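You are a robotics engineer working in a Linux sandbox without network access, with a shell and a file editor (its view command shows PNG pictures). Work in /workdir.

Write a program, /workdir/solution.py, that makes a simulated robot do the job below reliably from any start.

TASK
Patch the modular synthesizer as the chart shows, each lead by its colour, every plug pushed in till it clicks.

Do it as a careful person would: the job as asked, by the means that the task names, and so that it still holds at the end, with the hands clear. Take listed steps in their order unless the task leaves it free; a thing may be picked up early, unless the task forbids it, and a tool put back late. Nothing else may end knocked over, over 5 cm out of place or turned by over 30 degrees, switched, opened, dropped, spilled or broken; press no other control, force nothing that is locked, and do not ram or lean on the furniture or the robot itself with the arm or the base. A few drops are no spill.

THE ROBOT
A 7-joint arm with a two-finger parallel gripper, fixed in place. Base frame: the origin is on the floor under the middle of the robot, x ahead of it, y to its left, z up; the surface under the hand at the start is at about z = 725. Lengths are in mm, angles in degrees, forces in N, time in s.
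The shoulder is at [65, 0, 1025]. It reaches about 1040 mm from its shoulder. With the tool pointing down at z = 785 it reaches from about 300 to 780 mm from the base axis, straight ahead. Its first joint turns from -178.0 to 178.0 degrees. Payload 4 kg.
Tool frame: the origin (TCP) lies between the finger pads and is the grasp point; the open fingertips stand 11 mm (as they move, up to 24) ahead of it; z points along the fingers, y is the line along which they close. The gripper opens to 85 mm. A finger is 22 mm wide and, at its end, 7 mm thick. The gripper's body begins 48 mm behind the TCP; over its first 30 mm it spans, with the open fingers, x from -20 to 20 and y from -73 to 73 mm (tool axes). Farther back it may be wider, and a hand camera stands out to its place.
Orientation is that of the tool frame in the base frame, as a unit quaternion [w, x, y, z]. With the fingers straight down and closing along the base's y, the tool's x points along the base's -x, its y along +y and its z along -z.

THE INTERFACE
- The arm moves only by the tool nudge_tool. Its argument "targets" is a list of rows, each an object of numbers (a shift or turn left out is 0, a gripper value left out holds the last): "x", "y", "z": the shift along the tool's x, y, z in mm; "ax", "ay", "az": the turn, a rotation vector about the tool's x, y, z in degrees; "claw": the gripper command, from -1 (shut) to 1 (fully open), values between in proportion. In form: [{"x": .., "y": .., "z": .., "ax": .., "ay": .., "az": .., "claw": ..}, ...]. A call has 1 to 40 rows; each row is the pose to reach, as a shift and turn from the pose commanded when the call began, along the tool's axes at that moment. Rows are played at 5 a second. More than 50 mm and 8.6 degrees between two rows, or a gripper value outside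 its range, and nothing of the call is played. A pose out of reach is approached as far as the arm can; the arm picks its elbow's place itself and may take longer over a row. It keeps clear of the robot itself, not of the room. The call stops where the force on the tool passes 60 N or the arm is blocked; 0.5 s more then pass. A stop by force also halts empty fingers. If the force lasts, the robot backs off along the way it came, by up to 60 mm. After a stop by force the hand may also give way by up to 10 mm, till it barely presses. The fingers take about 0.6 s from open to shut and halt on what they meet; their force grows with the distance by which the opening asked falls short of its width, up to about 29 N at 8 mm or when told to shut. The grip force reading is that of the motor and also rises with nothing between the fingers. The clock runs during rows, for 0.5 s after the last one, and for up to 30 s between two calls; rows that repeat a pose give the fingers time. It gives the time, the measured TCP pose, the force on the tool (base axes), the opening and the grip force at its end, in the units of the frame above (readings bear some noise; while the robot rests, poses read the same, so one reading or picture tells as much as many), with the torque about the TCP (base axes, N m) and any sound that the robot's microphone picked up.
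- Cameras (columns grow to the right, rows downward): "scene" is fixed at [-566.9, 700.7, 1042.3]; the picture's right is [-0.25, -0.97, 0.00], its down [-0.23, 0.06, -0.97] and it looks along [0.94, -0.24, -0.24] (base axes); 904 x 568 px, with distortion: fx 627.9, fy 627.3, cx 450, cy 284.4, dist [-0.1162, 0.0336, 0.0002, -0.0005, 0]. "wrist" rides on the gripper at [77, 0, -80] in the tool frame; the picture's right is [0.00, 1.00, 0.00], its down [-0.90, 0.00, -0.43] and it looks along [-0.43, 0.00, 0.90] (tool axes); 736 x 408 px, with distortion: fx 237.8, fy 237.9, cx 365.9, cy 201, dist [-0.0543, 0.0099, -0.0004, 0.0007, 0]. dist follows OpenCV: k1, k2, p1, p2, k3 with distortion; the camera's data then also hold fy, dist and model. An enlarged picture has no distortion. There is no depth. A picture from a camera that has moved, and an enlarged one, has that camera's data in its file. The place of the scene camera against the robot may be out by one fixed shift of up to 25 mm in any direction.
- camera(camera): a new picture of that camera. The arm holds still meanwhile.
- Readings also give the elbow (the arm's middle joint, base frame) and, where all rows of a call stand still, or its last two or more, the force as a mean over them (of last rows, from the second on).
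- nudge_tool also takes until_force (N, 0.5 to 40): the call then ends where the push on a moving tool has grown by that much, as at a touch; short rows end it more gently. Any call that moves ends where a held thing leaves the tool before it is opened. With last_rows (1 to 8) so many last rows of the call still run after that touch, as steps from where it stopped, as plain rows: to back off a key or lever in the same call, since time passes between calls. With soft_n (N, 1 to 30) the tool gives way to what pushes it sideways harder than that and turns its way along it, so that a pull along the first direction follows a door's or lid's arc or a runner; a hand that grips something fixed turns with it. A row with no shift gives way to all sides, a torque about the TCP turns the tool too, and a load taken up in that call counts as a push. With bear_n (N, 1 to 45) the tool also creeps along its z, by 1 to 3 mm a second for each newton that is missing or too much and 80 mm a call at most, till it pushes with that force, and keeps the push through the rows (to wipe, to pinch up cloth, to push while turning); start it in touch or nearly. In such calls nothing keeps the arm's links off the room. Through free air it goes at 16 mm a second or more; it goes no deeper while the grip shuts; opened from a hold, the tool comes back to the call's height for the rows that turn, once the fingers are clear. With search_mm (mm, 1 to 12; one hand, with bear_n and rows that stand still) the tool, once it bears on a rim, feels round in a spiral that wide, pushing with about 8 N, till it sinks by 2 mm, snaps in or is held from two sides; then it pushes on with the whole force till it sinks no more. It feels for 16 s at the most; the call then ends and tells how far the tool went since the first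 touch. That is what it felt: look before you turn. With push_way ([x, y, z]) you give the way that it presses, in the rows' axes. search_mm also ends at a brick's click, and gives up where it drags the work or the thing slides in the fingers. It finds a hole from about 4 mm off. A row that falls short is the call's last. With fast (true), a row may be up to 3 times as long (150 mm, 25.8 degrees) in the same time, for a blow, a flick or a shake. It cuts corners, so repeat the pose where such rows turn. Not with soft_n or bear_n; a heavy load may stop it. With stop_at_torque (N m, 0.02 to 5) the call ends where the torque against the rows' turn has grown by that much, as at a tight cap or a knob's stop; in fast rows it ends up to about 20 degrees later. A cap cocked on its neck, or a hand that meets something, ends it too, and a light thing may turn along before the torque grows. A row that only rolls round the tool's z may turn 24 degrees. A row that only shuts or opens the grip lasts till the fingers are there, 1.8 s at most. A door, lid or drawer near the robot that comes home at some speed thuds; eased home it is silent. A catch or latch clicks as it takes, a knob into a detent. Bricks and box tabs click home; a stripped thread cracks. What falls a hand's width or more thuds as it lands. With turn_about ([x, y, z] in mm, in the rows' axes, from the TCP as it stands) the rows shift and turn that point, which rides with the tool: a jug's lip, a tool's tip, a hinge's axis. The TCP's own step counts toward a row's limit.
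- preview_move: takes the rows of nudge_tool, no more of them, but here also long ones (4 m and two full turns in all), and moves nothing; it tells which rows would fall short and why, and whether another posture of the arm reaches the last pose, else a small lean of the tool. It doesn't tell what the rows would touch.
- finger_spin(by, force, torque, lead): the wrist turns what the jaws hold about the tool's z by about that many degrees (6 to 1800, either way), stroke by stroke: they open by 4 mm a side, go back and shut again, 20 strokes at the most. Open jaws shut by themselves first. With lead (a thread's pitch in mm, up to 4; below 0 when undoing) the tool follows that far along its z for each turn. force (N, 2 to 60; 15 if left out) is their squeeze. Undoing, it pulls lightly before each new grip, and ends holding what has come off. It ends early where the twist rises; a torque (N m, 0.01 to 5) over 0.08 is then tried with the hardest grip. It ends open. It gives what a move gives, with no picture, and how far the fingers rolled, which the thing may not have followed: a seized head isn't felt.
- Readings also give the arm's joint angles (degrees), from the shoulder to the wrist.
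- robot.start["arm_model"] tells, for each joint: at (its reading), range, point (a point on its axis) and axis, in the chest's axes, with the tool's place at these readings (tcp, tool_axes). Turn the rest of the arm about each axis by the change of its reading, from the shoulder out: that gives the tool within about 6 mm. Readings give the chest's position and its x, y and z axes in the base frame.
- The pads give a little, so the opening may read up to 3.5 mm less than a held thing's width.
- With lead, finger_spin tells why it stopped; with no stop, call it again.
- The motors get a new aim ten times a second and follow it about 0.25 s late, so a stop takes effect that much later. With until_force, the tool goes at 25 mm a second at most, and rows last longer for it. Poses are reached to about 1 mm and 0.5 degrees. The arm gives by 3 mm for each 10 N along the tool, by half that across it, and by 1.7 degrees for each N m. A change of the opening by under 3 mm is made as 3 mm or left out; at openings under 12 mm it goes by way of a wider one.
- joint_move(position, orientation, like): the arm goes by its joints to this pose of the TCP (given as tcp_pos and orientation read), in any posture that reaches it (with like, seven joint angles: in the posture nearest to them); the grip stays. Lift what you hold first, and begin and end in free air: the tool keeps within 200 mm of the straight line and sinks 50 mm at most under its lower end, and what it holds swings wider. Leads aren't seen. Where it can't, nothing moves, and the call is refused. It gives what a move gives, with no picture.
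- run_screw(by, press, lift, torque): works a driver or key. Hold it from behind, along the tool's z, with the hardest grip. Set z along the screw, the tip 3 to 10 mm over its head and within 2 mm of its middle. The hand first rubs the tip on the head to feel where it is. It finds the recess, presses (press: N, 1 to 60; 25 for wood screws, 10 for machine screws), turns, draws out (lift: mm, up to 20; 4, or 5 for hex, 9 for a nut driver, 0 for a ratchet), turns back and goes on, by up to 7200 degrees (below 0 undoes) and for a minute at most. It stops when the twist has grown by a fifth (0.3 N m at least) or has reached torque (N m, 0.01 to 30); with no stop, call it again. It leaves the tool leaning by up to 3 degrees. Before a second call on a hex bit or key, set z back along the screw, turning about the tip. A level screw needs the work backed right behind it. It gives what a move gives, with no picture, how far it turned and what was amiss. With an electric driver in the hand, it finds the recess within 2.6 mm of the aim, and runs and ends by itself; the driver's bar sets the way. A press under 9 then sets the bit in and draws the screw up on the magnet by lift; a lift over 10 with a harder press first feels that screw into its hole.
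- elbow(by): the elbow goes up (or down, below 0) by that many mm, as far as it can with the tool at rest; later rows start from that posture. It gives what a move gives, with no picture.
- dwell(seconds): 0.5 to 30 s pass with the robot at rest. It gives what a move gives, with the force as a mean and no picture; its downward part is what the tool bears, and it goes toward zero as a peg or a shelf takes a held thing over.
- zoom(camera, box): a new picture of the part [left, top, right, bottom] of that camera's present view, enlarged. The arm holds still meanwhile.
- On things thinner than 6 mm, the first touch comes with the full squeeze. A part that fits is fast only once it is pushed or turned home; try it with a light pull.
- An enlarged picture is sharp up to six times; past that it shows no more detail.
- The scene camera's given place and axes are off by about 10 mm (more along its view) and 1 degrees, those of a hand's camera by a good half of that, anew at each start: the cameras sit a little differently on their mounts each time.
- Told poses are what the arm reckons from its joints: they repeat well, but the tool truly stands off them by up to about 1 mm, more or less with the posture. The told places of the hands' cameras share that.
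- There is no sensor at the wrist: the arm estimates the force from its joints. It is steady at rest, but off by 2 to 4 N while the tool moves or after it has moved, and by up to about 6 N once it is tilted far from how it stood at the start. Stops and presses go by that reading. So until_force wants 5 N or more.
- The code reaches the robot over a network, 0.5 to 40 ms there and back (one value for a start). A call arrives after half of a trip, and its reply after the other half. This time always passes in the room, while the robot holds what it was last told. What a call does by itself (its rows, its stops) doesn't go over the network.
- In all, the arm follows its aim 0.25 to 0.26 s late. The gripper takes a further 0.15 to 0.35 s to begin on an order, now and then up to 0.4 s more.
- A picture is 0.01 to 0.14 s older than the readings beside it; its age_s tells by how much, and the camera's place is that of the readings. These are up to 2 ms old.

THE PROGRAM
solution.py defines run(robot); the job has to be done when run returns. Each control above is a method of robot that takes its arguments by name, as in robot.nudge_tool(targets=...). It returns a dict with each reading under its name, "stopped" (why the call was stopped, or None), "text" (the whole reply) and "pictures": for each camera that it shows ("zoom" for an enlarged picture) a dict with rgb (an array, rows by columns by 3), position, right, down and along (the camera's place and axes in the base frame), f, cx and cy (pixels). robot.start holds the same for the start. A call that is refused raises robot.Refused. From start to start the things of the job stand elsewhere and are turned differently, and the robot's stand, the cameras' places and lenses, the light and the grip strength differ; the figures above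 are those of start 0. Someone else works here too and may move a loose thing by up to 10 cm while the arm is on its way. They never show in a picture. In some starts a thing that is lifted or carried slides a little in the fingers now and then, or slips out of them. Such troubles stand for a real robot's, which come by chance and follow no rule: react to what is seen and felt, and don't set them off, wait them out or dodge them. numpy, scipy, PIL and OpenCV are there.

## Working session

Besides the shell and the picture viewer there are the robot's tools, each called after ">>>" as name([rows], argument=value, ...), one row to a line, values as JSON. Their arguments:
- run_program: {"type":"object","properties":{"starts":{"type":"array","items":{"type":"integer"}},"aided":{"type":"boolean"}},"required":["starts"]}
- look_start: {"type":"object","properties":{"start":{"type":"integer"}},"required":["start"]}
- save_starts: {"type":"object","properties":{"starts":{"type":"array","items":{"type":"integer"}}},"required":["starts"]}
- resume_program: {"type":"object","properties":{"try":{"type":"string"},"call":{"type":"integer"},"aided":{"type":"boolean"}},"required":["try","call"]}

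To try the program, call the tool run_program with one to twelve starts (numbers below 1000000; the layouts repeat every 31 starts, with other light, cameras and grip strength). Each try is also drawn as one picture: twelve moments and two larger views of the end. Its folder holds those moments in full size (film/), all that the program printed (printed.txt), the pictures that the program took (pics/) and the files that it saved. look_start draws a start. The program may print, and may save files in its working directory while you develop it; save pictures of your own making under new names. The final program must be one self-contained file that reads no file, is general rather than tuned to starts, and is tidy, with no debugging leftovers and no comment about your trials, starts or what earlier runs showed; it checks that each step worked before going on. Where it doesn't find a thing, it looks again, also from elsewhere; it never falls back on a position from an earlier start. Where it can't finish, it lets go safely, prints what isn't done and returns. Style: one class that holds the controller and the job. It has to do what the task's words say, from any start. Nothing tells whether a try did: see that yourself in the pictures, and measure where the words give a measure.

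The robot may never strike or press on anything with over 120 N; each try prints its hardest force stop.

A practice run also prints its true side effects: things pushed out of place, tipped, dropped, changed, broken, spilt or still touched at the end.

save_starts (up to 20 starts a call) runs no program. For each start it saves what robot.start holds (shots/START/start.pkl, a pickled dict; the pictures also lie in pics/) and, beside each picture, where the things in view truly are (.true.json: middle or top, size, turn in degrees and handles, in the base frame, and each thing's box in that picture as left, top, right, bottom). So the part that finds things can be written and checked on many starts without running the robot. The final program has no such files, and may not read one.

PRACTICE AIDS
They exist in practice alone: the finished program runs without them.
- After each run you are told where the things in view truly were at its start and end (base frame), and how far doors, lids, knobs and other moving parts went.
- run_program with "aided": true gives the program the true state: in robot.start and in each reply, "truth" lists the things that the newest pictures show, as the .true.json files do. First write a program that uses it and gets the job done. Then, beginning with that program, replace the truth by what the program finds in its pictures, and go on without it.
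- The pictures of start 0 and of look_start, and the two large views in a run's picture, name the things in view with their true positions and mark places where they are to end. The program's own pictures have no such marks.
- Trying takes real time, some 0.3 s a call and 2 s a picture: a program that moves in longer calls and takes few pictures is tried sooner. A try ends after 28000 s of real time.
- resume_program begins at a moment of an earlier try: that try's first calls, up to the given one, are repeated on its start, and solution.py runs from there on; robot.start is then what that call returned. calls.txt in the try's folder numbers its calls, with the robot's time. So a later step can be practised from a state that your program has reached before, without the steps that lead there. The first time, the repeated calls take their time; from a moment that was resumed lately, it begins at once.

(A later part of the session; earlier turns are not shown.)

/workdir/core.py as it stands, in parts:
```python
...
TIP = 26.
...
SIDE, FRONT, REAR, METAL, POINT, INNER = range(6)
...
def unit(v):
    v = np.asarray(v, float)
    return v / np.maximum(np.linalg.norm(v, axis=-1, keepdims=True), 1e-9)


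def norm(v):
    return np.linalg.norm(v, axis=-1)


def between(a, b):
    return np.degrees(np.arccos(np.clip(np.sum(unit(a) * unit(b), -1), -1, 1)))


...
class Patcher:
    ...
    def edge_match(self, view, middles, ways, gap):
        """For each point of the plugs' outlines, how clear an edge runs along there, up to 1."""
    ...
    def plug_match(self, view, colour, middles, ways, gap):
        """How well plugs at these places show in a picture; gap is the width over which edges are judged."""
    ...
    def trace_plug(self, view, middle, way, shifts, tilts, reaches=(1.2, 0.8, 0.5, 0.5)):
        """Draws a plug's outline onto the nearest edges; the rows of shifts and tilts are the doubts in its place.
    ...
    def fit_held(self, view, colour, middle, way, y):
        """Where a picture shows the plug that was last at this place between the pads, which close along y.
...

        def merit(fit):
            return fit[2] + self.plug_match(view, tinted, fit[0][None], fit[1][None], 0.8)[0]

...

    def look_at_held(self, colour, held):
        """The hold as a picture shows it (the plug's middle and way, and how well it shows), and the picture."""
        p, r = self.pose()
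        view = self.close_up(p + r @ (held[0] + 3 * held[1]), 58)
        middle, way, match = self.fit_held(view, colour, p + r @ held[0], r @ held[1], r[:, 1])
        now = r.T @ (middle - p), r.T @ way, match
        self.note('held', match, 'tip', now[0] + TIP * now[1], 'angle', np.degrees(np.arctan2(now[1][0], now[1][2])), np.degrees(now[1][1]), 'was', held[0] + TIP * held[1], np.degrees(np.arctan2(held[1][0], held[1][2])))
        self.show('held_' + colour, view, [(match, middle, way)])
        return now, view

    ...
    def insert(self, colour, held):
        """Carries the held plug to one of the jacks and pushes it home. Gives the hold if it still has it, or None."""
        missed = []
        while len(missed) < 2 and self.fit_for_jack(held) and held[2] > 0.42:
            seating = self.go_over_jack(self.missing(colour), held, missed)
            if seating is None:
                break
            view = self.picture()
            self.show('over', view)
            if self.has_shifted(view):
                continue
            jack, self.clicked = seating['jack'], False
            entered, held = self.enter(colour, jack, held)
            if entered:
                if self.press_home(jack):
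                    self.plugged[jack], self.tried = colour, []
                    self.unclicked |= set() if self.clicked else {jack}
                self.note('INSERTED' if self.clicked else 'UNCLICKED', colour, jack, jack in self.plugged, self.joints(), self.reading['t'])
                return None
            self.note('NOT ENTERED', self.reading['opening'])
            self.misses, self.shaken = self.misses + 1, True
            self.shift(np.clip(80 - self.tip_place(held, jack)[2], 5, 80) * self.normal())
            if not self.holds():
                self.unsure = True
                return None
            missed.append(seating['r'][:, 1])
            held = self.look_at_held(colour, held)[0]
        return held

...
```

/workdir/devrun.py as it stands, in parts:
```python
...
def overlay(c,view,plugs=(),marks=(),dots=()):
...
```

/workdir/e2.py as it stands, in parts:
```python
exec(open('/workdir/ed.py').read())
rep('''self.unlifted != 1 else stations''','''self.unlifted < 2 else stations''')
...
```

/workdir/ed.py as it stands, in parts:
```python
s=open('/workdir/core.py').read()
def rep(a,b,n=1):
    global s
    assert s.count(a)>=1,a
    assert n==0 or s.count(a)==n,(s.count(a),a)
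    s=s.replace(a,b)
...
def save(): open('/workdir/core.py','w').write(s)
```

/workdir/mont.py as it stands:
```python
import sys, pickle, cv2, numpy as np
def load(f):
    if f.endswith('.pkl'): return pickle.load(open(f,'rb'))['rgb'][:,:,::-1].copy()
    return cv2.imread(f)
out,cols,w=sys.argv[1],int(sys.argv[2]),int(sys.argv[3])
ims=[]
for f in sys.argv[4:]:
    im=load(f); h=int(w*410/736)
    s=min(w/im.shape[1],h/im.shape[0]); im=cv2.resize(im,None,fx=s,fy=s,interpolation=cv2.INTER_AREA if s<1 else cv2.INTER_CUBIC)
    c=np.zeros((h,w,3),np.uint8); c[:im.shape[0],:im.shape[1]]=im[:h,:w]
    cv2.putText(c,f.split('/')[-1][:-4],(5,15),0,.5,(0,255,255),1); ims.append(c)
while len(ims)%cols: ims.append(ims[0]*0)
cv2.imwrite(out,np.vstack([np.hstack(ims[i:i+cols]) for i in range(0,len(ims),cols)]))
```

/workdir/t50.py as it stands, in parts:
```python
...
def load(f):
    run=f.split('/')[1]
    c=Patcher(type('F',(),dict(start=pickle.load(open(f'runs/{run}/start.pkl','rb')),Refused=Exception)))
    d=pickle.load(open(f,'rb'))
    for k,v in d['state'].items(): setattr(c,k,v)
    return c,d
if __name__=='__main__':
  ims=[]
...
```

View /workdir/m.jpg

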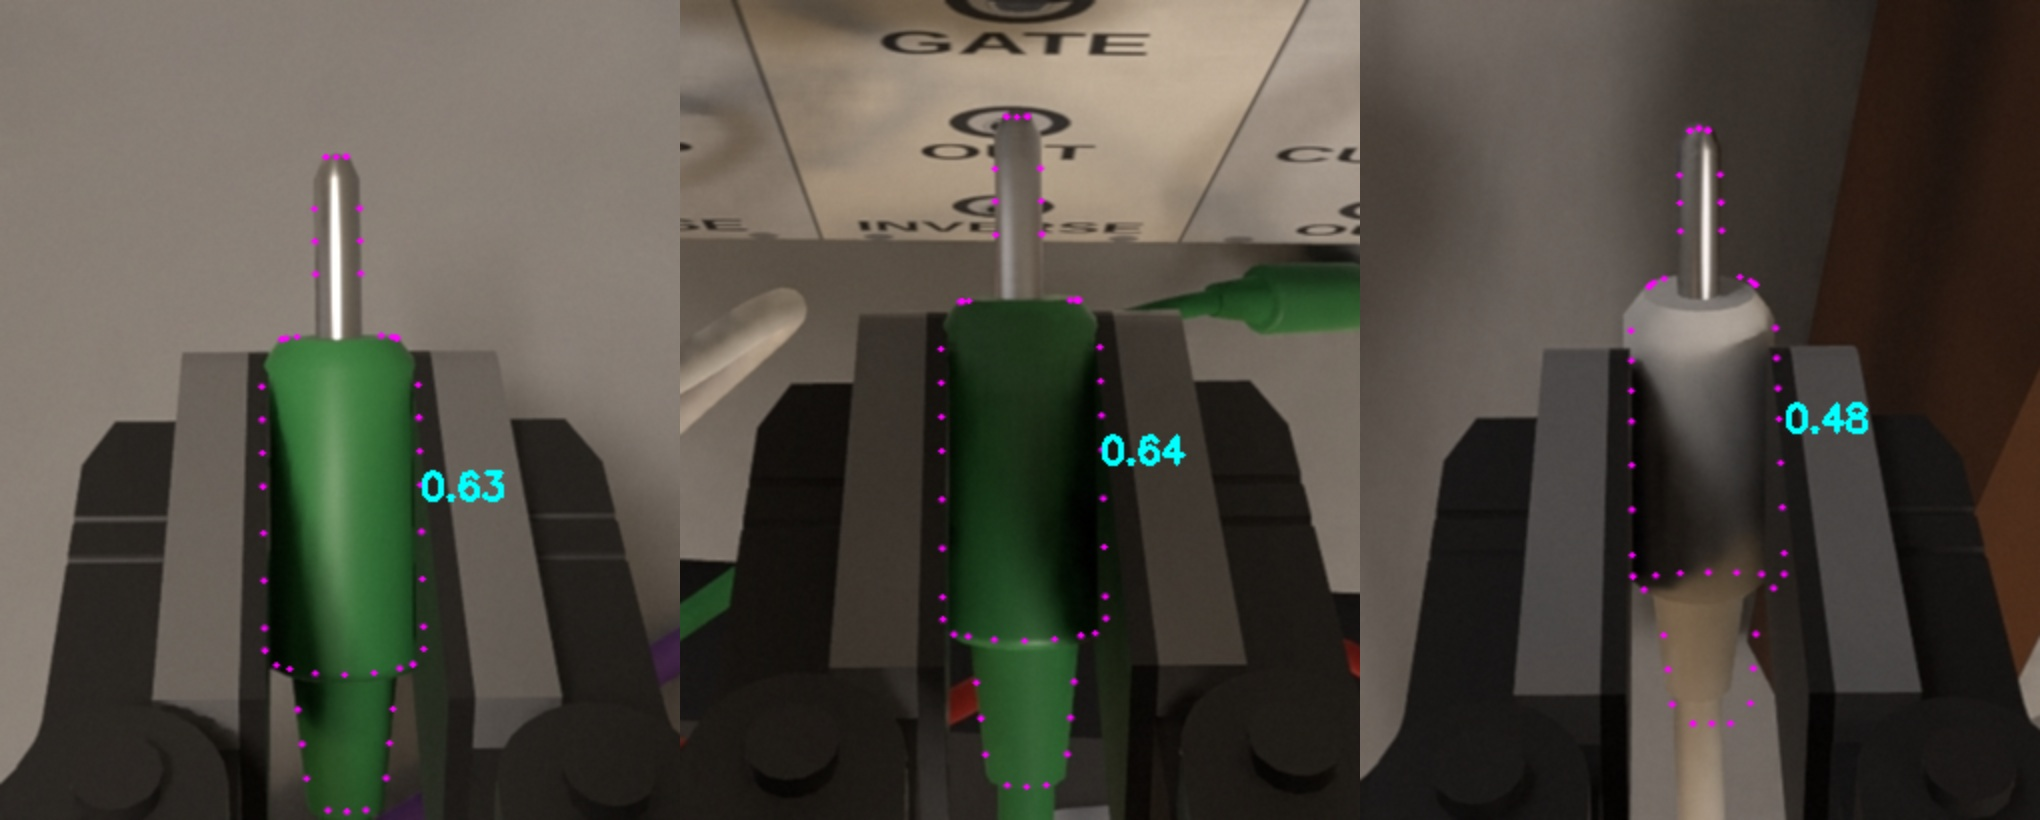

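```bash
cd /workdir; cat > t51.py <<'E'
import sys,re,glob,time
from t50 import *
def cases(pat):
    out=[]
    for lg in sorted(glob.glob(f'runs/{pat}/log.txt')):
        L=open(lg).read().split('\n')
        for i,l in enumerate(L):
            w=l.split()
            if len(w)>2 and w[1]=='held':
                v=[float(x) for x in re.findall(r'-?\d+\.?\d*',l)]
                fs=glob.glob(lg[:-7]+'d/%04d_held_*.pkl'%v[0])
                nxt=next((m.split()[1] for m in L[i+1:] if len(m.split())>1 and m.split()[1] in('held','INSERTED','NOT','=====','REGRIP','UNCLICKED')),'')
                prev=L[i-1].split()[1]
                if fs: out.append((fs[0],v[1],np.array(v[2:5]),v[5],v[6],np.array(v[7:10]),v[10],nxt,prev))
    return out
if __name__=='__main__':
    C=cases('023_*'); print(len(C))
    rows=[]
    for f,m,tip,ang,sk,tip0,ang0,nxt,prev in C:
        c,d=load(f); view=d['view']; _,mid,way=d['plugs'][0]
        e,parts=c.edge_match(view,mid[None],way[None],0.8)
        rows.append((f,m,nxt,[e[0,parts==k].mean() for k in range(6)]))
    pickle.dump(rows,open('/tmp/rows.pkl','wb'))
    for name in('INSERTED','NOT','held','REGRIP'):
        a=np.array([r[3] for r in rows if r[2]==name]); print(name,len(a)); print(np.percentile(a,[5,25,50],axis=0).round(2))
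    for r in rows:
        if 'start26' in r[0] and r[0].split('/')[-1][:4] in('0547','0563','0254','0265','0599'): print(r[0],r[1],np.round(r[3],2))
E
time python t51.py
```

```text
320
INSERTED 61
[[ 0.46  0.09  0.29 -0.35 -0.09  0.02]
 [ 0.53  0.48  0.41  0.54  0.18  0.26]
 [ 0.62  0.66  0.49  0.74  0.78  0.38]]
NOT 7
[[ 0.33  0.09  0.37 -0.   -0.16 -0.49]
 [ 0.47  0.4   0.41  0.39 -0.01 -0.37]
 [ 0.61  0.72  0.49  0.59  0.27 -0.17]]
held 115
[[ 0.55  0.37  0.3   0.32 -0.26 -0.49]
 [ 0.66  0.69  0.46  0.54 -0.   -0.31]
 [ 0.72  0.75  0.54  0.73  0.48  0.01]]
REGRIP 93
[[ 0.42 -0.17  0.07  0.06 -0.24 -0.48]
 [ 0.58  0.08  0.28  0.34 -0.   -0.14]
 [ 0.69  0.35  0.41  0.56  0.38  0.05]]
runs/023_start26/d/0254_held_white.pkl 0.51 [0.57 0.73 0.25 0.85 0.61 0.11]
runs/023_start26/d/0265_held_white.pkl 0.59 [ 0.49  0.08  0.65  0.58  0.72 -0.05]
runs/023_start26/d/0547_held_green.pkl 0.62 [ 0.8   0.71  0.55  0.61  0.27 -0.42]
runs/023_start26/d/0563_held_green.pkl 0.44 [ 0.73  0.67  0.54  0.45 -0.03 -0.3 ]
runs/023_start26/d/0599_held_green.pkl 0.46 [ 0.77  0.82  0.64  0.57 -0.13 -0.36]
real	0m19.439s
user	0m16.575s
sys	0m2.496s
```

```bash
cd /workdir; cp core.py core_v7.py; cat > /tmp/e.py <<'E'
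exec(open('/workdir/ed.py').read())
between('''        def merit(fit):
            return fit[2] + self.plug_match(view, tinted''','''    def look_at_held''','''        def likeness(middles, ways, gap):
            """Edges across the plug count extra, as the pads' edges run along it wherever it is."""
            edges, parts = self.edge_match(view, middles, ways, gap)
            return (self.plug_match(view, tinted, middles, ways, gap) + 0.35 * edges[:, parts == INNER].mean(1)
                    + 0.12 * edges[:, parts == POINT].mean(1))

        def merit(fit):
            return fit[2] + likeness(fit[0][None], fit[1][None], 0.8)[0]

        best = kept = self.trace_plug(view, middle, way, [0.3 * way, 0.2 * across, 0.4 * y], [0.008 * across, 0.01 * y])
        highest = merit(kept) + 0.12
        near = np.arange(-9, 12.1, 0.75), np.arange(-36, 55, 3), [0], [-0.6, 0, 0.6], [0]
        deep = np.arange(-12, 12.1, 1.), np.arange(-32, 49, 4), [0], [0], np.arange(-12, 12.1, 2.)
        skewed = np.arange(-20, 12.1, 1.), np.arange(-40, 81, 4), [-18, -13, -8, -4, 0, 4, 8, 13, 18], [0], [0]
        for ranges, gap, skewing in ((near, 0.8, 0.02), (deep, 0.8, 0.02), (skewed, 1., 0.05)):
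            slide, tilt, skew, side, depth = (a.reshape(-1, 1) for a in np.meshgrid(*ranges))
            ways = unit(np.cos(np.radians(tilt)) * way + np.sin(np.radians(tilt)) * across + np.radians(skew) * y)
            middles = middle - 6 * way + (6 + slide) * ways + side * y + depth * across
            score = likeness(middles, ways, gap)
            score -= 0.04 * np.sqrt((np.abs(slide) + np.abs(depth)) / 3 + np.abs(tilt) / 8.6)[:, 0]
            for _ in range(3):
                k = score.argmax()
                aside = unit(np.cross(y, ways[k]))
                fit = self.trace_plug(view, middles[k], ways[k], [2 * ways[k], 1.2 * aside, 0.6 * y],
                                      [0.08 * aside, skewing * y])
                value = merit(fit) - 0.002 * between(fit[1], way) - 0.006 * abs(depth[k, 0])
                if value > highest:
                    best, highest = fit, value
                score[norm(middles + TIP * ways - middles[k] - TIP * ways[k]) < 3] = -np.inf
            if best[2] > 0.6 and merit(best) > 1.3:
                break
        return best if best[2] > 0.5 else kept

''')
save()
E
cat ed.py; python /tmp/e.py; cat > t52.py <<'E'
from t51 import *
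C=cases(sys.argv[1]); C=C[int(sys.argv[2])::2]
out=[]
t=time.time()
for f,m,tip,ang,sk,tip0,ang0,nxt,prev in C:
    c,d=load(f); view=d['view']; p,r=view['pose']; colour=f.split('_')[-1][:-4]
    w0=np.array([np.sin(np.radians(ang0)),0,np.cos(np.radians(ang0))])
    mid,way,mm=c.fit_held(view,colour,p+r@(tip0-26*w0),r@w0,r[:,1])
    lw=r.T@way; nt=r.T@(mid-p)+26*lw
    e,parts=c.edge_match(view,np.array([d['plugs'][0][1],mid]),np.array([d['plugs'][0][2],way]),0.8)
    out.append((f,m,tip,ang,mm,nt,np.degrees(np.arctan2(lw[0],lw[2])),nxt,prev,e[:,parts==INNER].mean(1),mid,way,ang0))
pickle.dump(out,open('/tmp/o%s.pkl'%sys.argv[2],'wb')); print((time.time()-t)/len(C))
E
cat > t53.py <<'E'
from t51 import *
O=sorted(pickle.load(open('/tmp/o0.pkl','rb'))+pickle.load(open('/tmp/o1.pkl','rb')),key=lambda o:o[0])
D=[o for o in O if norm(o[2]-o[5])>1.2]
print(len(O),len(D))
for i,o in enumerate(D): print(i,o[0][9:].replace('/d/',' ')[:-4],'%.2f'%o[1],fmt(o[2]),'%.0f'%o[3],'->','%.2f'%o[4],fmt(o[5]),'%.0f'%o[6],'was %.0f'%o[12],o[7],o[8],fmt(o[9]))
pickle.dump(D,open('/tmp/D.pkl','wb'))
E
export OMP_NUM_THREADS=1; time (python t52.py '023_*' 0 & python t52.py '023_*' 1; wait); python t53.py
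```

```text
s=open('/workdir/core.py').read()
def rep(a,b,n=1):
    global s
    assert s.count(a)>=1,a
    assert n==0 or s.count(a)==n,(s.count(a),a)
    s=s.replace(a,b)
def between(a,b,new):
    global s
    i=s.index(a); j=s.index(b,i) if b else len(s)
    s=s[:i]+new+s[j:]
def save(): open('/workdir/core.py','w').write(s)
0.5743518739938736
0.589605624973774
320 61
0 start26 0267_held_white 0.53 [24.6 0.1 31.6] 76 -> 0.53 [25.1 0.3 29.1] 80 was 76 REGRIP NOT [-0.15 -0.03]
1 start26 0325_held_white 0.55 [9.9 -3.0 52.1] 27 -> 0.12 [8.6 -5.3 51.7] 25 was 25 INSERTED push [0.02 -0.33]
2 start26 0547_held_green 0.62 [13.2 0.6 43.0] 45 -> 0.63 [22.4 -0.2 30.3] 59 was 60 held shut [-0.43 0.06]
3 start26 0563_held_green 0.44 [13.1 0.9 42.9] 45 -> 0.50 [19.7 0.6 33.8] 52 was 45 held face [-0.30 0.21]
4 start26 0565_held_green 0.46 [13.3 0.9 43.0] 45 -> 0.52 [12.5 0.6 40.5] 48 was 45 held touch [-0.31 0.25]
5 start26 0567_held_green 0.49 [13.1 0.9 42.9] 45 -> 0.53 [20.8 0.3 32.5] 53 was 45 held stands [-0.30 0.22]
6 start26 0570_held_green 0.48 [13.2 1.2 43.0] 45 -> 0.60 [8.8 1.2 44.0] 46 was 45 held touch [-0.31 0.26]
7 start26 0572_held_green 0.51 [13.2 1.2 43.0] 45 -> 0.51 [20.5 0.8 32.6] 61 was 45 held stands [-0.32 0.19]
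8 start26 0575_held_green 0.46 [13.3 0.8 43.0] 45 -> 0.57 [13.1 0.2 39.8] 50 was 45 held touch [-0.32 0.14]
9 start26 0577_held_green 0.49 [13.3 1.0 43.0] 45 -> 0.55 [21.4 0.6 31.6] 60 was 45 held stands [-0.30 0.19]
10 start26 0580_held_green 0.52 [13.4 1.3 43.1] 45 -> 0.52 [11.5 1.0 41.6] 47 was 45 held touch [-0.35 0.22]
11 start26 0582_held_green 0.52 [13.2 1.1 42.8] 45 -> 0.51 [19.8 1.5 33.1] 55 was 45 held stands [-0.32 0.19]
12 start26 0585_held_green 0.46 [13.5 0.8 43.1] 45 -> 0.50 [11.3 1.8 41.6] 44 was 45 NOT touch [-0.30 0.16]
13 start26 0588_held_green 0.51 [13.2 0.8 42.9] 45 -> 0.52 [11.7 0.7 40.7] 47 was 45 held NOT [-0.34 0.26]
14 start26 0597_held_green 0.48 [13.2 1.1 42.8] 45 -> 0.62 [22.7 0.3 29.6] 62 was 45 held face [-0.18 0.50]
15 start26 0599_held_green 0.46 [13.4 0.8 42.9] 45 -> 0.66 [22.3 0.2 30.5] 58 was 45 held touch [-0.36 0.43]
16 start26 0601_held_green 0.46 [13.4 0.9 42.9] 45 -> 0.60 [22.8 0.1 29.6] 62 was 45 held missed [-0.19 0.49]
17 start26 0604_held_green 0.50 [13.5 0.9 43.0] 45 -> 0.51 [22.9 0.0 29.5] 66 was 45 held touch [-0.16 0.32]
18 start26 0606_held_green 0.48 [13.3 0.9 42.8] 45 -> 0.75 [22.4 0.2 30.3] 58 was 45 held missed [-0.21 0.46]
19 start26 0608_held_green 0.48 [13.3 0.9 42.8] 45 -> 0.76 [22.0 0.2 30.7] 56 was 45 held touch [-0.17 0.42]
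20 start26 0610_held_green 0.47 [13.5 1.2 42.9] 45 -> 0.71 [22.9 0.5 29.7] 60 was 45 held missed [-0.20 0.47]
21 start26 0612_held_green 0.48 [13.5 1.0 42.8] 45 -> 0.51 [21.1 0.3 31.9] 57 was 45 held touch [-0.32 0.44]
22 start26 0616_held_green 0.53 [13.5 0.8 42.8] 45 -> 0.61 [22.8 0.1 29.8] 61 was 45 NOT touch [-0.17 0.48]
23 start26 0619_held_green 0.46 [13.4 1.3 42.7] 46 -> 0.53 [22.8 0.6 29.1] 65 was 45 ===== NOT [-0.10 0.47]
24 start27 0091_held_red 0.76 [8.4 -0.7 47.7] 29 -> 0.59 [9.9 -0.3 46.1] 33 was 29 INSERTED face [0.02 0.10]
25 start27 0390_held_white 0.56 [15.3 -0.2 42.7] 48 -> 0.53 [21.2 -0.1 33.4] 67 was 35 held shut [-0.43 0.16]
26 start27 0406_held_white 0.61 [17.6 0.2 39.6] 54 -> 0.64 [18.9 0.3 37.6] 59 was 54 REGRIP NOT [0.24 0.38]
27 start28 0275_held_orange 0.22 [6.9 0.1 46.6] 30 -> 0.52 [6.5 -1.9 43.1] 31 was 30 ===== shut [-0.48 0.00]
28 start28 0883_held_orange 0.50 [5.7 -1.9 44.4] 30 -> 0.24 [7.0 0.2 46.3] 30 was 30 held shut [0.00 -0.50]
29 start29 0385_held_purple 0.58 [6.2 0.8 45.6] 29 -> 0.65 [9.5 -0.2 43.3] 35 was 29 held face [0.38 0.39]
30 start29 0523_held_yellow 0.70 [4.7 0.7 52.2] 26 -> 0.59 [4.6 0.7 55.4] 36 was 60 held shut [0.11 0.21]
31 start30 0511_held_blue 0.54 [10.6 -0.0 45.8] 35 -> 0.65 [9.8 -0.1 46.8] 34 was 35 ===== shut [0.12 0.15]
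32 start4 0329_held_blue 0.65 [18.2 1.4 38.8] 59 -> 0.58 [15.6 -3.2 41.8] 51 was 52 INSERTED push [-0.09 0.49]
33 start4 0437_held_blue 0.73 [19.0 0.4 42.6] 50 -> 0.70 [20.1 0.3 40.9] 52 was 45 held shut [0.11 0.27]
34 start4 0647_held_purple 0.70 [13.5 -0.3 35.3] 60 -> 0.64 [17.9 -0.5 27.7] 69 was 45 REGRIP shut [-0.27 0.25]
35 start46 0288_held_white 0.52 [25.7 0.2 16.9] 105 -> 0.52 [23.9 0.3 15.3] 114 was 105 ===== shut [-0.08 0.43]
36 start46 0562_held_yellow 0.22 [6.6 0.0 47.1] 30 -> 0.51 [1.4 1.1 31.4] 38 was 30 REGRIP shut [-0.45 -0.07]
37 start46 0586_held_yellow 0.52 [-0.6 0.6 30.7] 28 -> 0.18 [7.8 -0.2 46.1] 30 was 30 ===== shut [-0.01 -0.40]
38 start5 0562_held_red 0.59 [17.5 -0.3 44.5] 51 -> 0.68 [19.3 -0.4 41.1] 48 was 45 held shut [-0.54 0.02]
39 start5 0591_held_red 0.63 [18.0 0.0 44.8] 51 -> 0.62 [19.5 0.0 41.9] 55 was 51 held face [-0.50 -0.07]
40 start5 0596_held_red 0.60 [17.9 0.1 44.7] 51 -> 0.61 [20.0 0.0 40.4] 49 was 51 held stands [-0.45 0.03]
41 start5 0599_held_red 0.49 [17.9 0.0 44.7] 51 -> 0.54 [19.3 -0.1 41.6] 45 was 51 held touch [-0.48 0.15]
42 start5 0601_held_red 0.62 [17.9 -0.2 44.7] 51 -> 0.64 [18.9 -0.2 42.8] 55 was 51 held stands [-0.49 -0.09]
43 start5 0604_held_red 0.49 [17.9 0.1 44.7] 51 -> 0.58 [20.0 -0.0 40.7] 47 was 51 held touch [-0.49 0.23]
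44 start5 0606_held_red 0.66 [18.0 0.1 44.7] 51 -> 0.70 [20.0 0.1 40.8] 47 was 51 held stands [-0.48 0.11]
45 start5 0609_held_red 0.59 [18.0 -0.0 44.6] 51 -> 0.61 [19.9 -0.0 41.5] 58 was 51 held touch [-0.47 0.00]
46 start5 0611_held_red 0.60 [18.2 0.2 44.6] 52 -> 0.61 [20.1 0.3 40.9] 52 was 51 held stands [-0.47 0.26]
47 start5 0617_held_red 0.63 [18.2 0.1 44.6] 52 -> 0.73 [20.3 0.0 40.6] 47 was 52 held NOT [-0.50 0.12]
48 start5 0624_held_red 0.63 [17.9 0.2 44.4] 51 -> 0.63 [19.1 0.1 41.7] 47 was 52 held face [-0.50 -0.19]
49 start5 0626_held_red 0.49 [18.1 -0.0 44.6] 51 -> 0.52 [19.3 -0.2 41.8] 45 was 51 held touch [-0.45 0.14]
50 start5 0628_held_red 0.64 [18.1 0.0 44.5] 52 -> 0.63 [19.4 -0.0 42.2] 56 was 51 held stands [-0.49 -0.08]
51 start5 0631_held_red 0.51 [18.1 0.4 44.5] 51 -> 0.54 [19.5 0.2 41.3] 48 was 52 held touch [-0.48 0.17]
52 start5 0633_held_red 0.61 [18.1 0.0 44.5] 52 -> 0.63 [19.8 -0.0 41.5] 57 was 51 held stands [-0.45 0.00]
53 start5 0638_held_red 0.65 [18.4 -0.0 44.6] 52 -> 0.65 [20.0 -0.1 41.4] 48 was 52 held stands [-0.49 0.02]
54 start5 0641_held_red 0.63 [18.1 0.2 43.7] 52 -> 0.64 [21.1 0.3 38.8] 62 was 52 held touch [-0.41 -0.04]
55 start5 0643_held_red 0.62 [18.3 0.2 43.8] 52 -> 0.64 [19.0 0.1 42.5] 55 was 52 NOT stands [-0.45 -0.19]
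56 start5 0645_held_red 0.61 [18.7 -0.0 44.0] 53 -> 0.73 [20.1 -0.1 41.2] 48 was 52 ===== NOT [-0.36 0.18]
57 start50 0184_held_green 0.55 [12.4 0.5 43.2] 41 -> 0.58 [11.5 -0.2 43.7] 39 was 35 INSERTED push [0.22 0.23]
58 start50 0414_held_red 0.58 [24.7 -0.1 23.6] 83 -> 0.66 [28.4 -0.1 15.8] 89 was 90 REGRIP shut [0.21 0.38]
59 start51 0072_held_purple 0.50 [24.8 0.3 27.5] 75 -> 0.54 [22.7 0.4 31.2] 73 was 75 REGRIP shut [0.08 0.26]
60 start51 0931_held_white 0.53 [5.6 -0.3 48.2] 28 -> 0.57 [4.2 -0.2 50.8] 33 was 30 held shut [0.01 0.12]
real	1m35.113s
user	2m53.929s
sys	0m11.294s
```

```bash
cd /workdir; cat > t54.py <<'E'
from t51 import *
D=pickle.load(open('/tmp/D.pkl','rb')); rows=[[],[]]
for i in map(int,sys.argv[1:]):
    o=D[i]; c,d=load(o[0]); v=d['view']
    rows[0].append(cv2.resize(overlay(c,v,d['plugs'])[:,290:450],None,fx=1.7,fy=1.7))
    rows[1].append(cv2.resize(overlay(c,v,[(o[4],o[10],o[11])])[:,290:450],None,fx=1.7,fy=1.7))
cv2.imwrite('m.jpg',np.vstack([np.hstack(r) for r in rows]))
E
python t54.py 38 39 43 24 29 33 60; grep -n -A22 "^56[0-2] " runs/023_start5/log.txt | cut -c1-170 | head -40
```

```text
294:560 shut 11.90 34.70
295:562 held 0.59 tip [17.5 -0.3 44.5] angle 51.24 0.12 was [13.5 0.0 44.6] 45.20
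296-563 elbow 24.13 [-66 76 -46 93 -9 64 130] [-62 73 -38 93 -17 66 137] [-62 72 -37 93 -18 66 138] 1.80 0.72
297-568 elbow 19.96 [-64 62 -41 96 -22 72 132] [-59 58 -33 96 -28 75 139] [-58 58 -31 96 -29 76 139] 1.10 1.01
298-586 carry (2 1) 320.00 170.06 124.27 [-35 43 -7 137 -114 61 19]
299-588 face 0.38
300-591 held 0.63 tip [18.0 0.0 44.8] angle 51.25 0.19 was [17.5 -0.3 44.5] 51.24
301-592 above [0.6 0.1 7.3] False [0.00 0.00 0.00] [3.3 -0.3 0.8]
302-593    move ended stopped in row 7: the force on the tool changed by as much as was asked; the commanded pos 0.00 [-1.9 -3.9 1.2] [-32 57 -6 130 -118 63 26]
303-593 touch [1.8 0.4 -0.9] [4.0 -1.1 1.7] None
304-594 held 0.46 tip [18.0 0.2 44.8] angle 51.25 0.22 was [18.0 0.0 44.8] 51.25
305-594 stands False -0.90
306-596 held 0.60 tip [17.9 0.1 44.7] angle 51.26 0.20 was [18.0 0.2 44.8] 51.25
307-597 above [0.6 -1.2 8.0] True [1.15 -0.96 -0.00] [3.6 -0.6 0.5]
308-598    move ended stopped in row 7: the force on the tool changed by as much as was asked; the commanded pos 0.00 [-2.0 -3.2 1.5] [-32 58 -6 130 -118 64 27]
309-598 touch [0.94 -0.71 -0.52] [3.3 -1.1 2.0] None
310-599 held 0.49 tip [17.9 0.0 44.7] angle 51.26 0.22 was [17.9 0.1 44.7] 51.26
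311-599 stands False -0.50
312-601 held 0.62 tip [17.9 -0.2 44.7] angle 51.28 0.16 was [17.9 0.0 44.7] 51.26
313-602 above [-0.9 1.1 8.3] True [-1.15 0.96 0.00] [2.9 -0.8 -0.1]
314-603    move ended stopped in row 7: the force on the tool changed by as much as was asked; the commanded pos 0.00 [-1.3 -2.6 0.2] [-32 57 -6 130 -119 64 26]
315-603 touch [-0.8 1.6 -0.4] [2.7 -1.0 0.6] None
316-604 held 0.49 tip [17.9 0.1 44.7] angle 51.29 0.26 was [17.9 -0.2 44.7] 51.28
317-604 stands False -0.50
```

View /workdir/m.jpg

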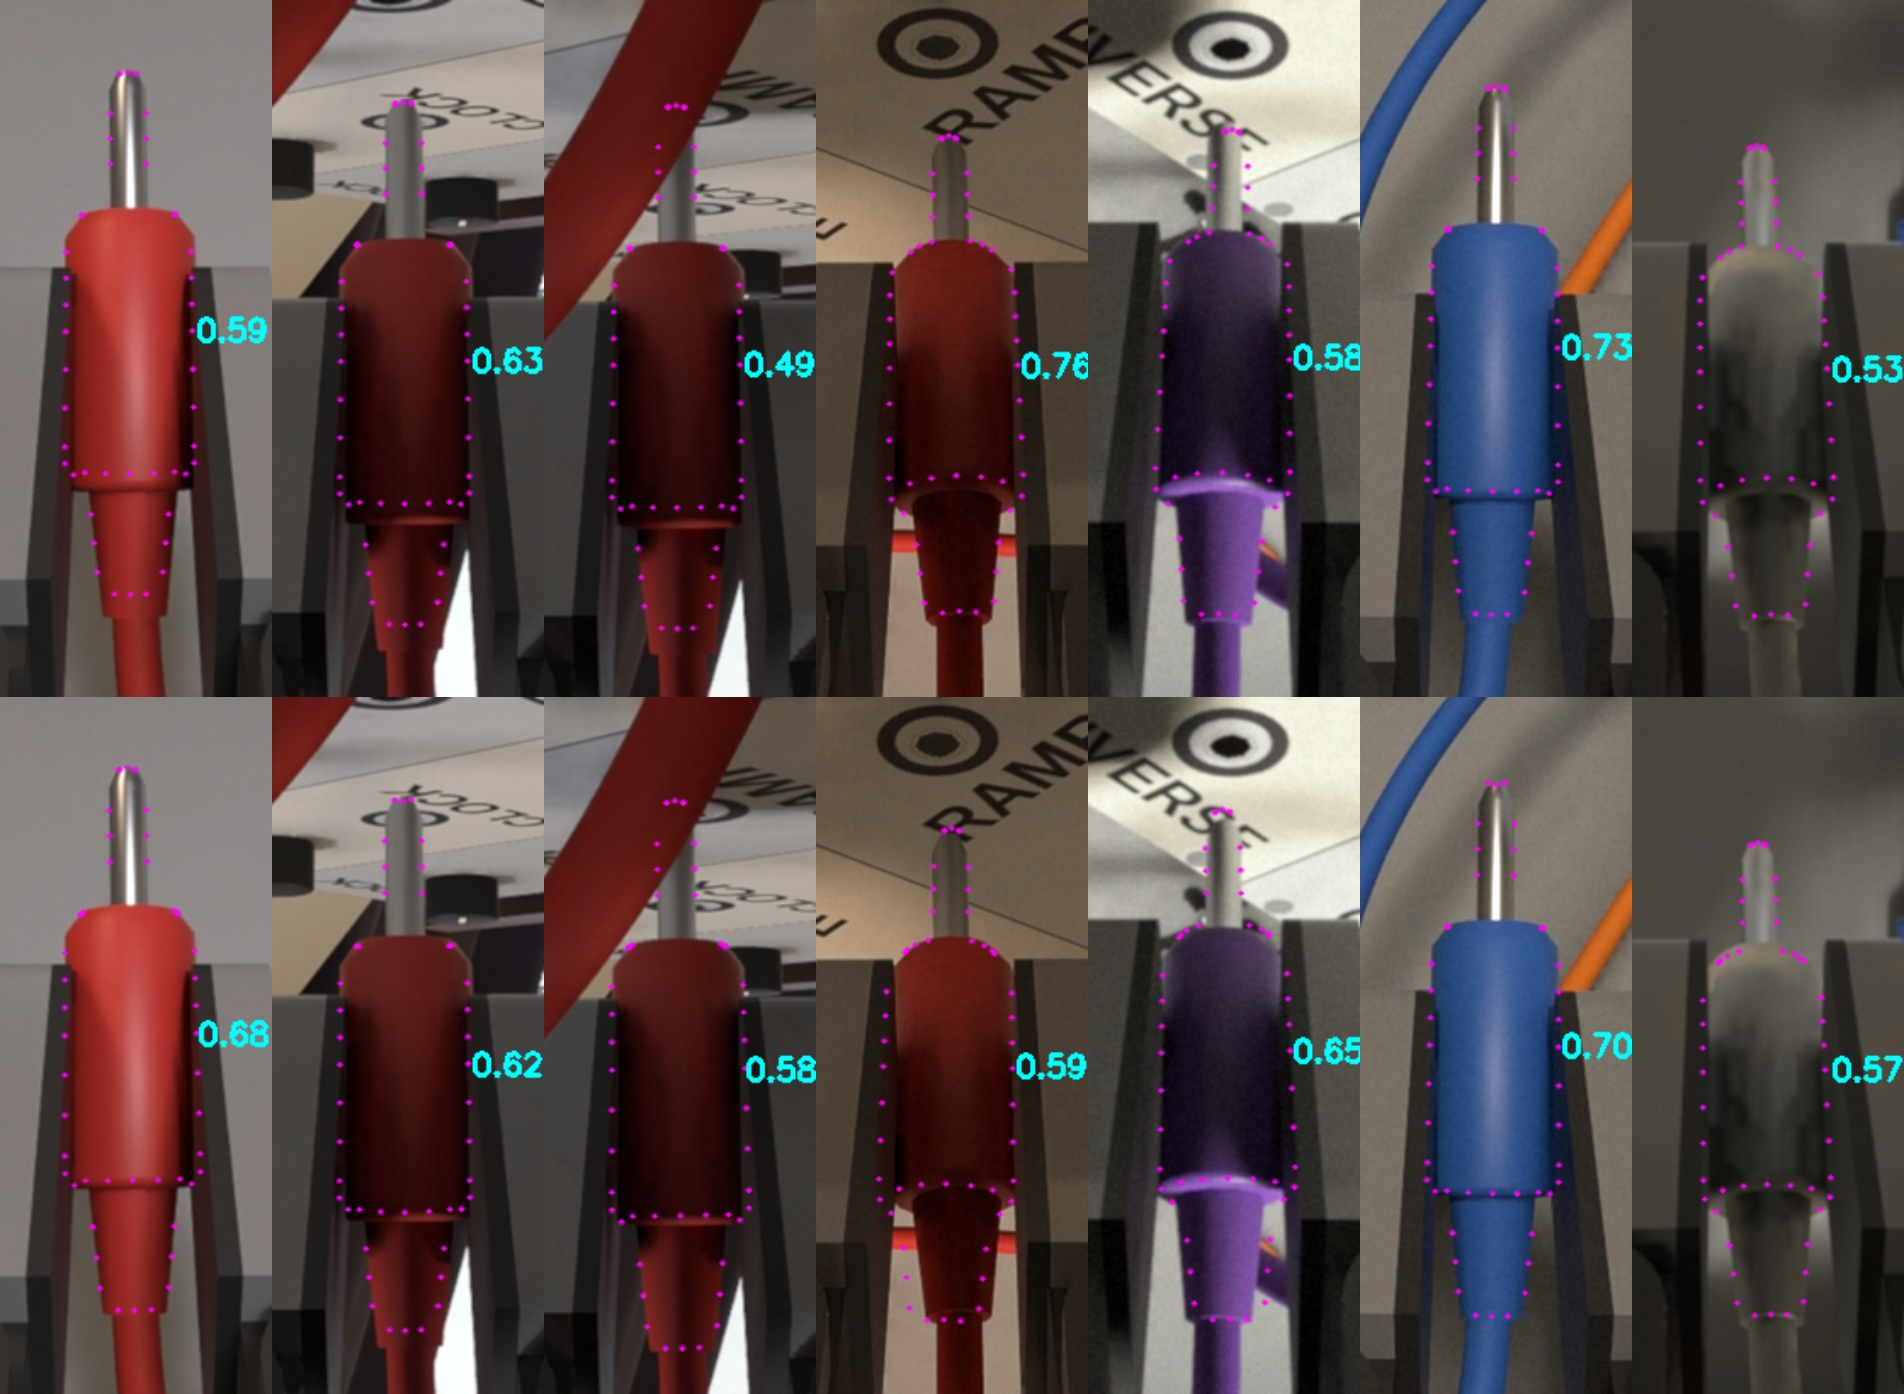

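```bash
cd /workdir; cat > /tmp/e.py <<'E'
exec(open('/workdir/ed.py').read())
rep('''            return (self.plug_match(view, tinted, middles, ways, gap) + 0.35 * edges[:, parts == INNER].mean(1)
                    + 0.12 * edges[:, parts == POINT].mean(1))''','''            return (self.plug_match(view, tinted, middles, ways, gap) + 0.1 * edges[:, parts == POINT].mean(1)
                    + 0.4 * np.minimum(edges[:, parts == INNER].mean(1), 0.15))''')
rep("merit(best) > 1.3","merit(best) > 1.25")
save()
E
python /tmp/e.py; export OMP_NUM_THREADS=1; time (python t52.py '023_*' 0 & python t52.py '023_*' 1; wait); python t53.py | grep -v "start26 0[56]\|start5 0[56]"; python t53.py | grep  "start26 0547\|start5 0562"; ./sum.sh 023_start51 023_start56
```

```text
0.5827788650989533
0.588395756483078
320 54
0 start26 0267_held_white 0.53 [24.6 0.1 31.6] 76 -> 0.53 [25.1 0.3 29.1] 80 was 76 REGRIP NOT [-0.15 -0.03]
1 start26 0325_held_white 0.55 [9.9 -3.0 52.1] 27 -> 0.12 [8.6 -5.3 51.7] 25 was 25 INSERTED push [0.02 -0.33]
20 start27 0091_held_red 0.76 [8.4 -0.7 47.7] 29 -> 0.59 [9.7 -0.3 46.2] 32 was 29 INSERTED face [0.02 0.07]
21 start27 0390_held_white 0.56 [15.3 -0.2 42.7] 48 -> 0.53 [21.2 -0.1 33.4] 67 was 35 held shut [-0.43 0.16]
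22 start27 0489_held_purple 0.71 [3.5 -0.1 53.6] 20 -> 0.66 [5.0 -0.1 52.8] 25 was 30 held shut [-0.16 0.18]
23 start28 0275_held_orange 0.22 [6.9 0.1 46.6] 30 -> 0.52 [6.5 -1.9 43.1] 31 was 30 ===== shut [-0.48 0.00]
24 start28 0339_held_orange 0.31 [26.7 -0.5 19.8] 90 -> 0.52 [29.6 -2.6 13.7] 98 was 90 REGRIP shut [0.01 0.30]
25 start28 0883_held_orange 0.50 [5.7 -1.9 44.4] 30 -> 0.24 [7.0 0.2 46.3] 30 was 30 held shut [0.00 -0.50]
26 start29 0385_held_purple 0.58 [6.2 0.8 45.6] 29 -> 0.65 [9.5 -0.2 43.3] 35 was 29 held face [0.38 0.39]
27 start4 0329_held_blue 0.65 [18.2 1.4 38.8] 59 -> 0.62 [15.4 0.7 42.6] 49 was 52 INSERTED push [-0.09 0.43]
28 start4 0647_held_purple 0.70 [13.5 -0.3 35.3] 60 -> 0.70 [14.9 -0.3 32.9] 63 was 45 REGRIP shut [-0.27 -0.15]
29 start46 0288_held_white 0.52 [25.7 0.2 16.9] 105 -> 0.60 [21.6 0.2 25.2] 102 was 105 ===== shut [-0.08 0.23]
30 start46 0586_held_yellow 0.52 [-0.6 0.6 30.7] 28 -> 0.18 [7.8 -0.2 46.1] 30 was 30 ===== shut [-0.01 -0.40]
50 start50 0088_held_green 0.55 [12.9 -0.2 38.3] 48 -> 0.56 [12.1 0.8 38.5] 45 was 45 INSERTED push [0.45 0.35]
51 start50 0184_held_green 0.55 [12.4 0.5 43.2] 41 -> 0.58 [11.5 -0.2 43.7] 39 was 35 INSERTED push [0.22 0.23]
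52 start51 0545_held_red 0.75 [10.0 1.9 47.9] 34 -> 0.57 [8.0 2.0 51.9] 37 was 34 INSERTED face [0.38 0.19]
53 start51 0931_held_white 0.53 [5.6 -0.3 48.2] 28 -> 0.57 [4.2 -0.2 50.8] 33 was 30 held shut [0.01 0.12]
3 start26 0547_held_green 0.62 [13.2 0.6 43.0] 45 -> 0.63 [22.4 -0.2 30.3] 59 was 60 held shut [-0.43 0.06]
31 start5 0562_held_red 0.59 [17.5 -0.3 44.5] 51 -> 0.67 [19.3 -0.3 40.9] 45 was 45 held shut [-0.54 0.07]
## 023_start51
49 pur1 t48: s2 P75 sh12 RG sk30*2 sh12 >41 t p*4 R p*3 OK
124 pur2 t130: s1 c P40 sh12 SPOILT-wallTrue
167 pur2 t197: s0 s1 c s0
186 pur2 t212: CAB P115 pin4 HAUL h SNAG s0 s1 c s1 c s1 c F(0.87 0.15 [-0.46 -0.10] 0.00)
270 pur2 t295: CAB P65 pin12 HAUL h SNAG y*3 s0*2 s1 c s1 c P30 sh12 >32 t p*4 OK F(0.88 0.15 [-0.30 0.12] 0.00)
367 red1 t417: s2 c P30 sh12 >21 t p*3 OK
412 red2 t486: s1 c P75 sh12 SPOILT-edgeTrue
447 red2 t539: s0*3
463 red2 t551: CAB P65 pin2 HAUL s1 c P35 sh12 >40 t p*3 OK
555 whi1 t691: s2 P90 sh12 RG sk35 sh12 >00 t p*2 OK y*2
613 whi2 t782: s0*4
637 whi2 t800: s0 s1 c s0
663 whi2 t817: CAB P-90 pin0 s0*2 s1 c s0*6
753 whi2 t899: CAB P-90 pin0 s0*9
848 whi2 t982: y CAB P65 pin0 s0*4 s1 c P30 sh12 >10 t p*4 OK y*3
## 023_start56
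48 pur1 t48: s2 c P90 sh12 RG sk30 sh3 seek
99 pur1 t102: s2 P45 sh12 RG sk30*2 sh12 >41 t p*4 OK
158 pur2 t169: s1 c P40 sh0 seek sk40 sh12 SPOILT-wallTrue y
203 pur2 t245: s1 c P40 sh12 >32 t p*3 OK
254 whi1 t313: s0 s2 P30 sh12 >00 t p*3 OK
298 whi2 t379: s1 P105 sh12 SPOILT-edgeTrue
329 whi2 t433: s0*3
365 whi2 t453: CAB P65 pin2 y s0*9
471 whi2 t541: CAB P65 pin3 y s0*9
568 whi2 t639: CAB P65 pin2 s0*8
668 whi2 t734: CAB P65 pin2 s0*9
760 whi2 t822: CAB P65 pin2 s0*8
864 whi2 t918: CAB P90 pin2 s0*8
real	1m34.866s
user	2m54.128s
sys	0m11.943s
```

```bash
cd /workdir; sed -n '/^613 =====/,/^663 =====/p' runs/023_start51/log.txt | cut -c1-210; ls runs/023_start51/d/06[1-6]*.jpg | xargs -n1 basename | tr '\n' ' '; python mont.py m.jpg 3 640 $(ls runs/023_start51/d/06[1-6]*survey*.jpg | head -6) $(ls runs/023_start51/d/06[4-6]*confirm*.jpg) $(ls runs/023_start51/d/064*examine*.jpg | head -5)
```

```text
613 ===== white ((1 0)) 782.30
615 went [83 43 0 62 -5 65 23] [89 43 13 61 -14 66 28] 785.00
616 face 0.08
616 watch 0.09 0.17 [0.11 0.51 0.00] 0.00
617 in sight white (0.34) ()
617 costs () ()
619 went [79 39 -0 67 1 63 -5] [90 40 23 68 -17 64 6] 789.80
620 face 0.36
626 in sight white (0.42 0.40 0.37 0.37 0.37 0.36) ()
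626 costs () ()
628 went [75 37 -0 70 -9 77 -1] [86 37 21 71 -21 80 8] 794.90
629 face 0.23
632 in sight white (0.43 0.38 0.34) ()
632 costs () ()
634 went [74 65 -0 14 -0 90 -0] [76 66 20 13 -19 91 2] 799.70
635 face 0.06
635 watch 0.07 0.15 [1.2 1.6 0.0] 0.50
636 in sight white (0.33) ()
636 costs () ()
637 ===== white ((1 0)) 799.70
639 went [58 57 0 29 -2 100 -14] [63 58 25 29 -22 102 -7] 804.20
640 face 0.52
646 in sight white (0.52 0.39 0.36 0.36 0.36 0.35) ()
646 costs () ()
648 went [61 33 -0 75 -2 78 -17] [75 35 25 76 -15 80 -6] 810.30
649 face 0.29
650 in sight white (0.40 0.39 0.32 0.31 0.28) ((0.57 False [-224.2 -26.0 13.4] [-0.79 0.15 -0.59]))
650 costs (60.91) (0.00)
652 went [90 53 -0 52 16 77 -17] [99 54 23 53 -3 76 -8] 814.60
653 confirm [0.36 0.48] [-221.0 -26.7 14.2] [-0.64 0.04 -0.77]
655 went [79 39 -0 67 1 63 -5] [87 39 17 68 -11 63 3] 816.60
656 face 0.40
662 in sight white (0.44 0.43 0.42 0.37 0.37 0.36) ()
662 costs () ()
663 ===== white ((1 0)) 816.60
0613_scene.jpg 0616_survey_white.jpg 0617_examine_white.jpg 0620_survey_white.jpg 0621_examine_white.jpg 0622_examine_white.jpg 0623_examine_white.jpg 0624_examine_white.jpg 0625_examine_white.jpg 0626_examine_white.jpg 0629_survey_white.jpg 0630_examine_white.jpg 0631_examine_white.jpg 0632_examine_white.jpg 0635_survey_white.jpg 0636_examine_white.jpg 0637_scene.jpg 0640_survey_white.jpg 0641_examine_white.jpg 0642_examine_white.jpg 0643_examine_white.jpg 0644_examine_white.jpg 0645_examine_white.jpg 0646_examine_white.jpg 0649_survey_white.jpg 0650_examine_white.jpg 0653_confirm_white.jpg 0656_survey_white.jpg 0657_examine_white.jpg 0658_examine_white.jpg 0659_examine_white.jpg 0660_examine_white.jpg 0661_examine_white.jpg 0662_examine_white.jpg 0663_scene.jpg 
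```

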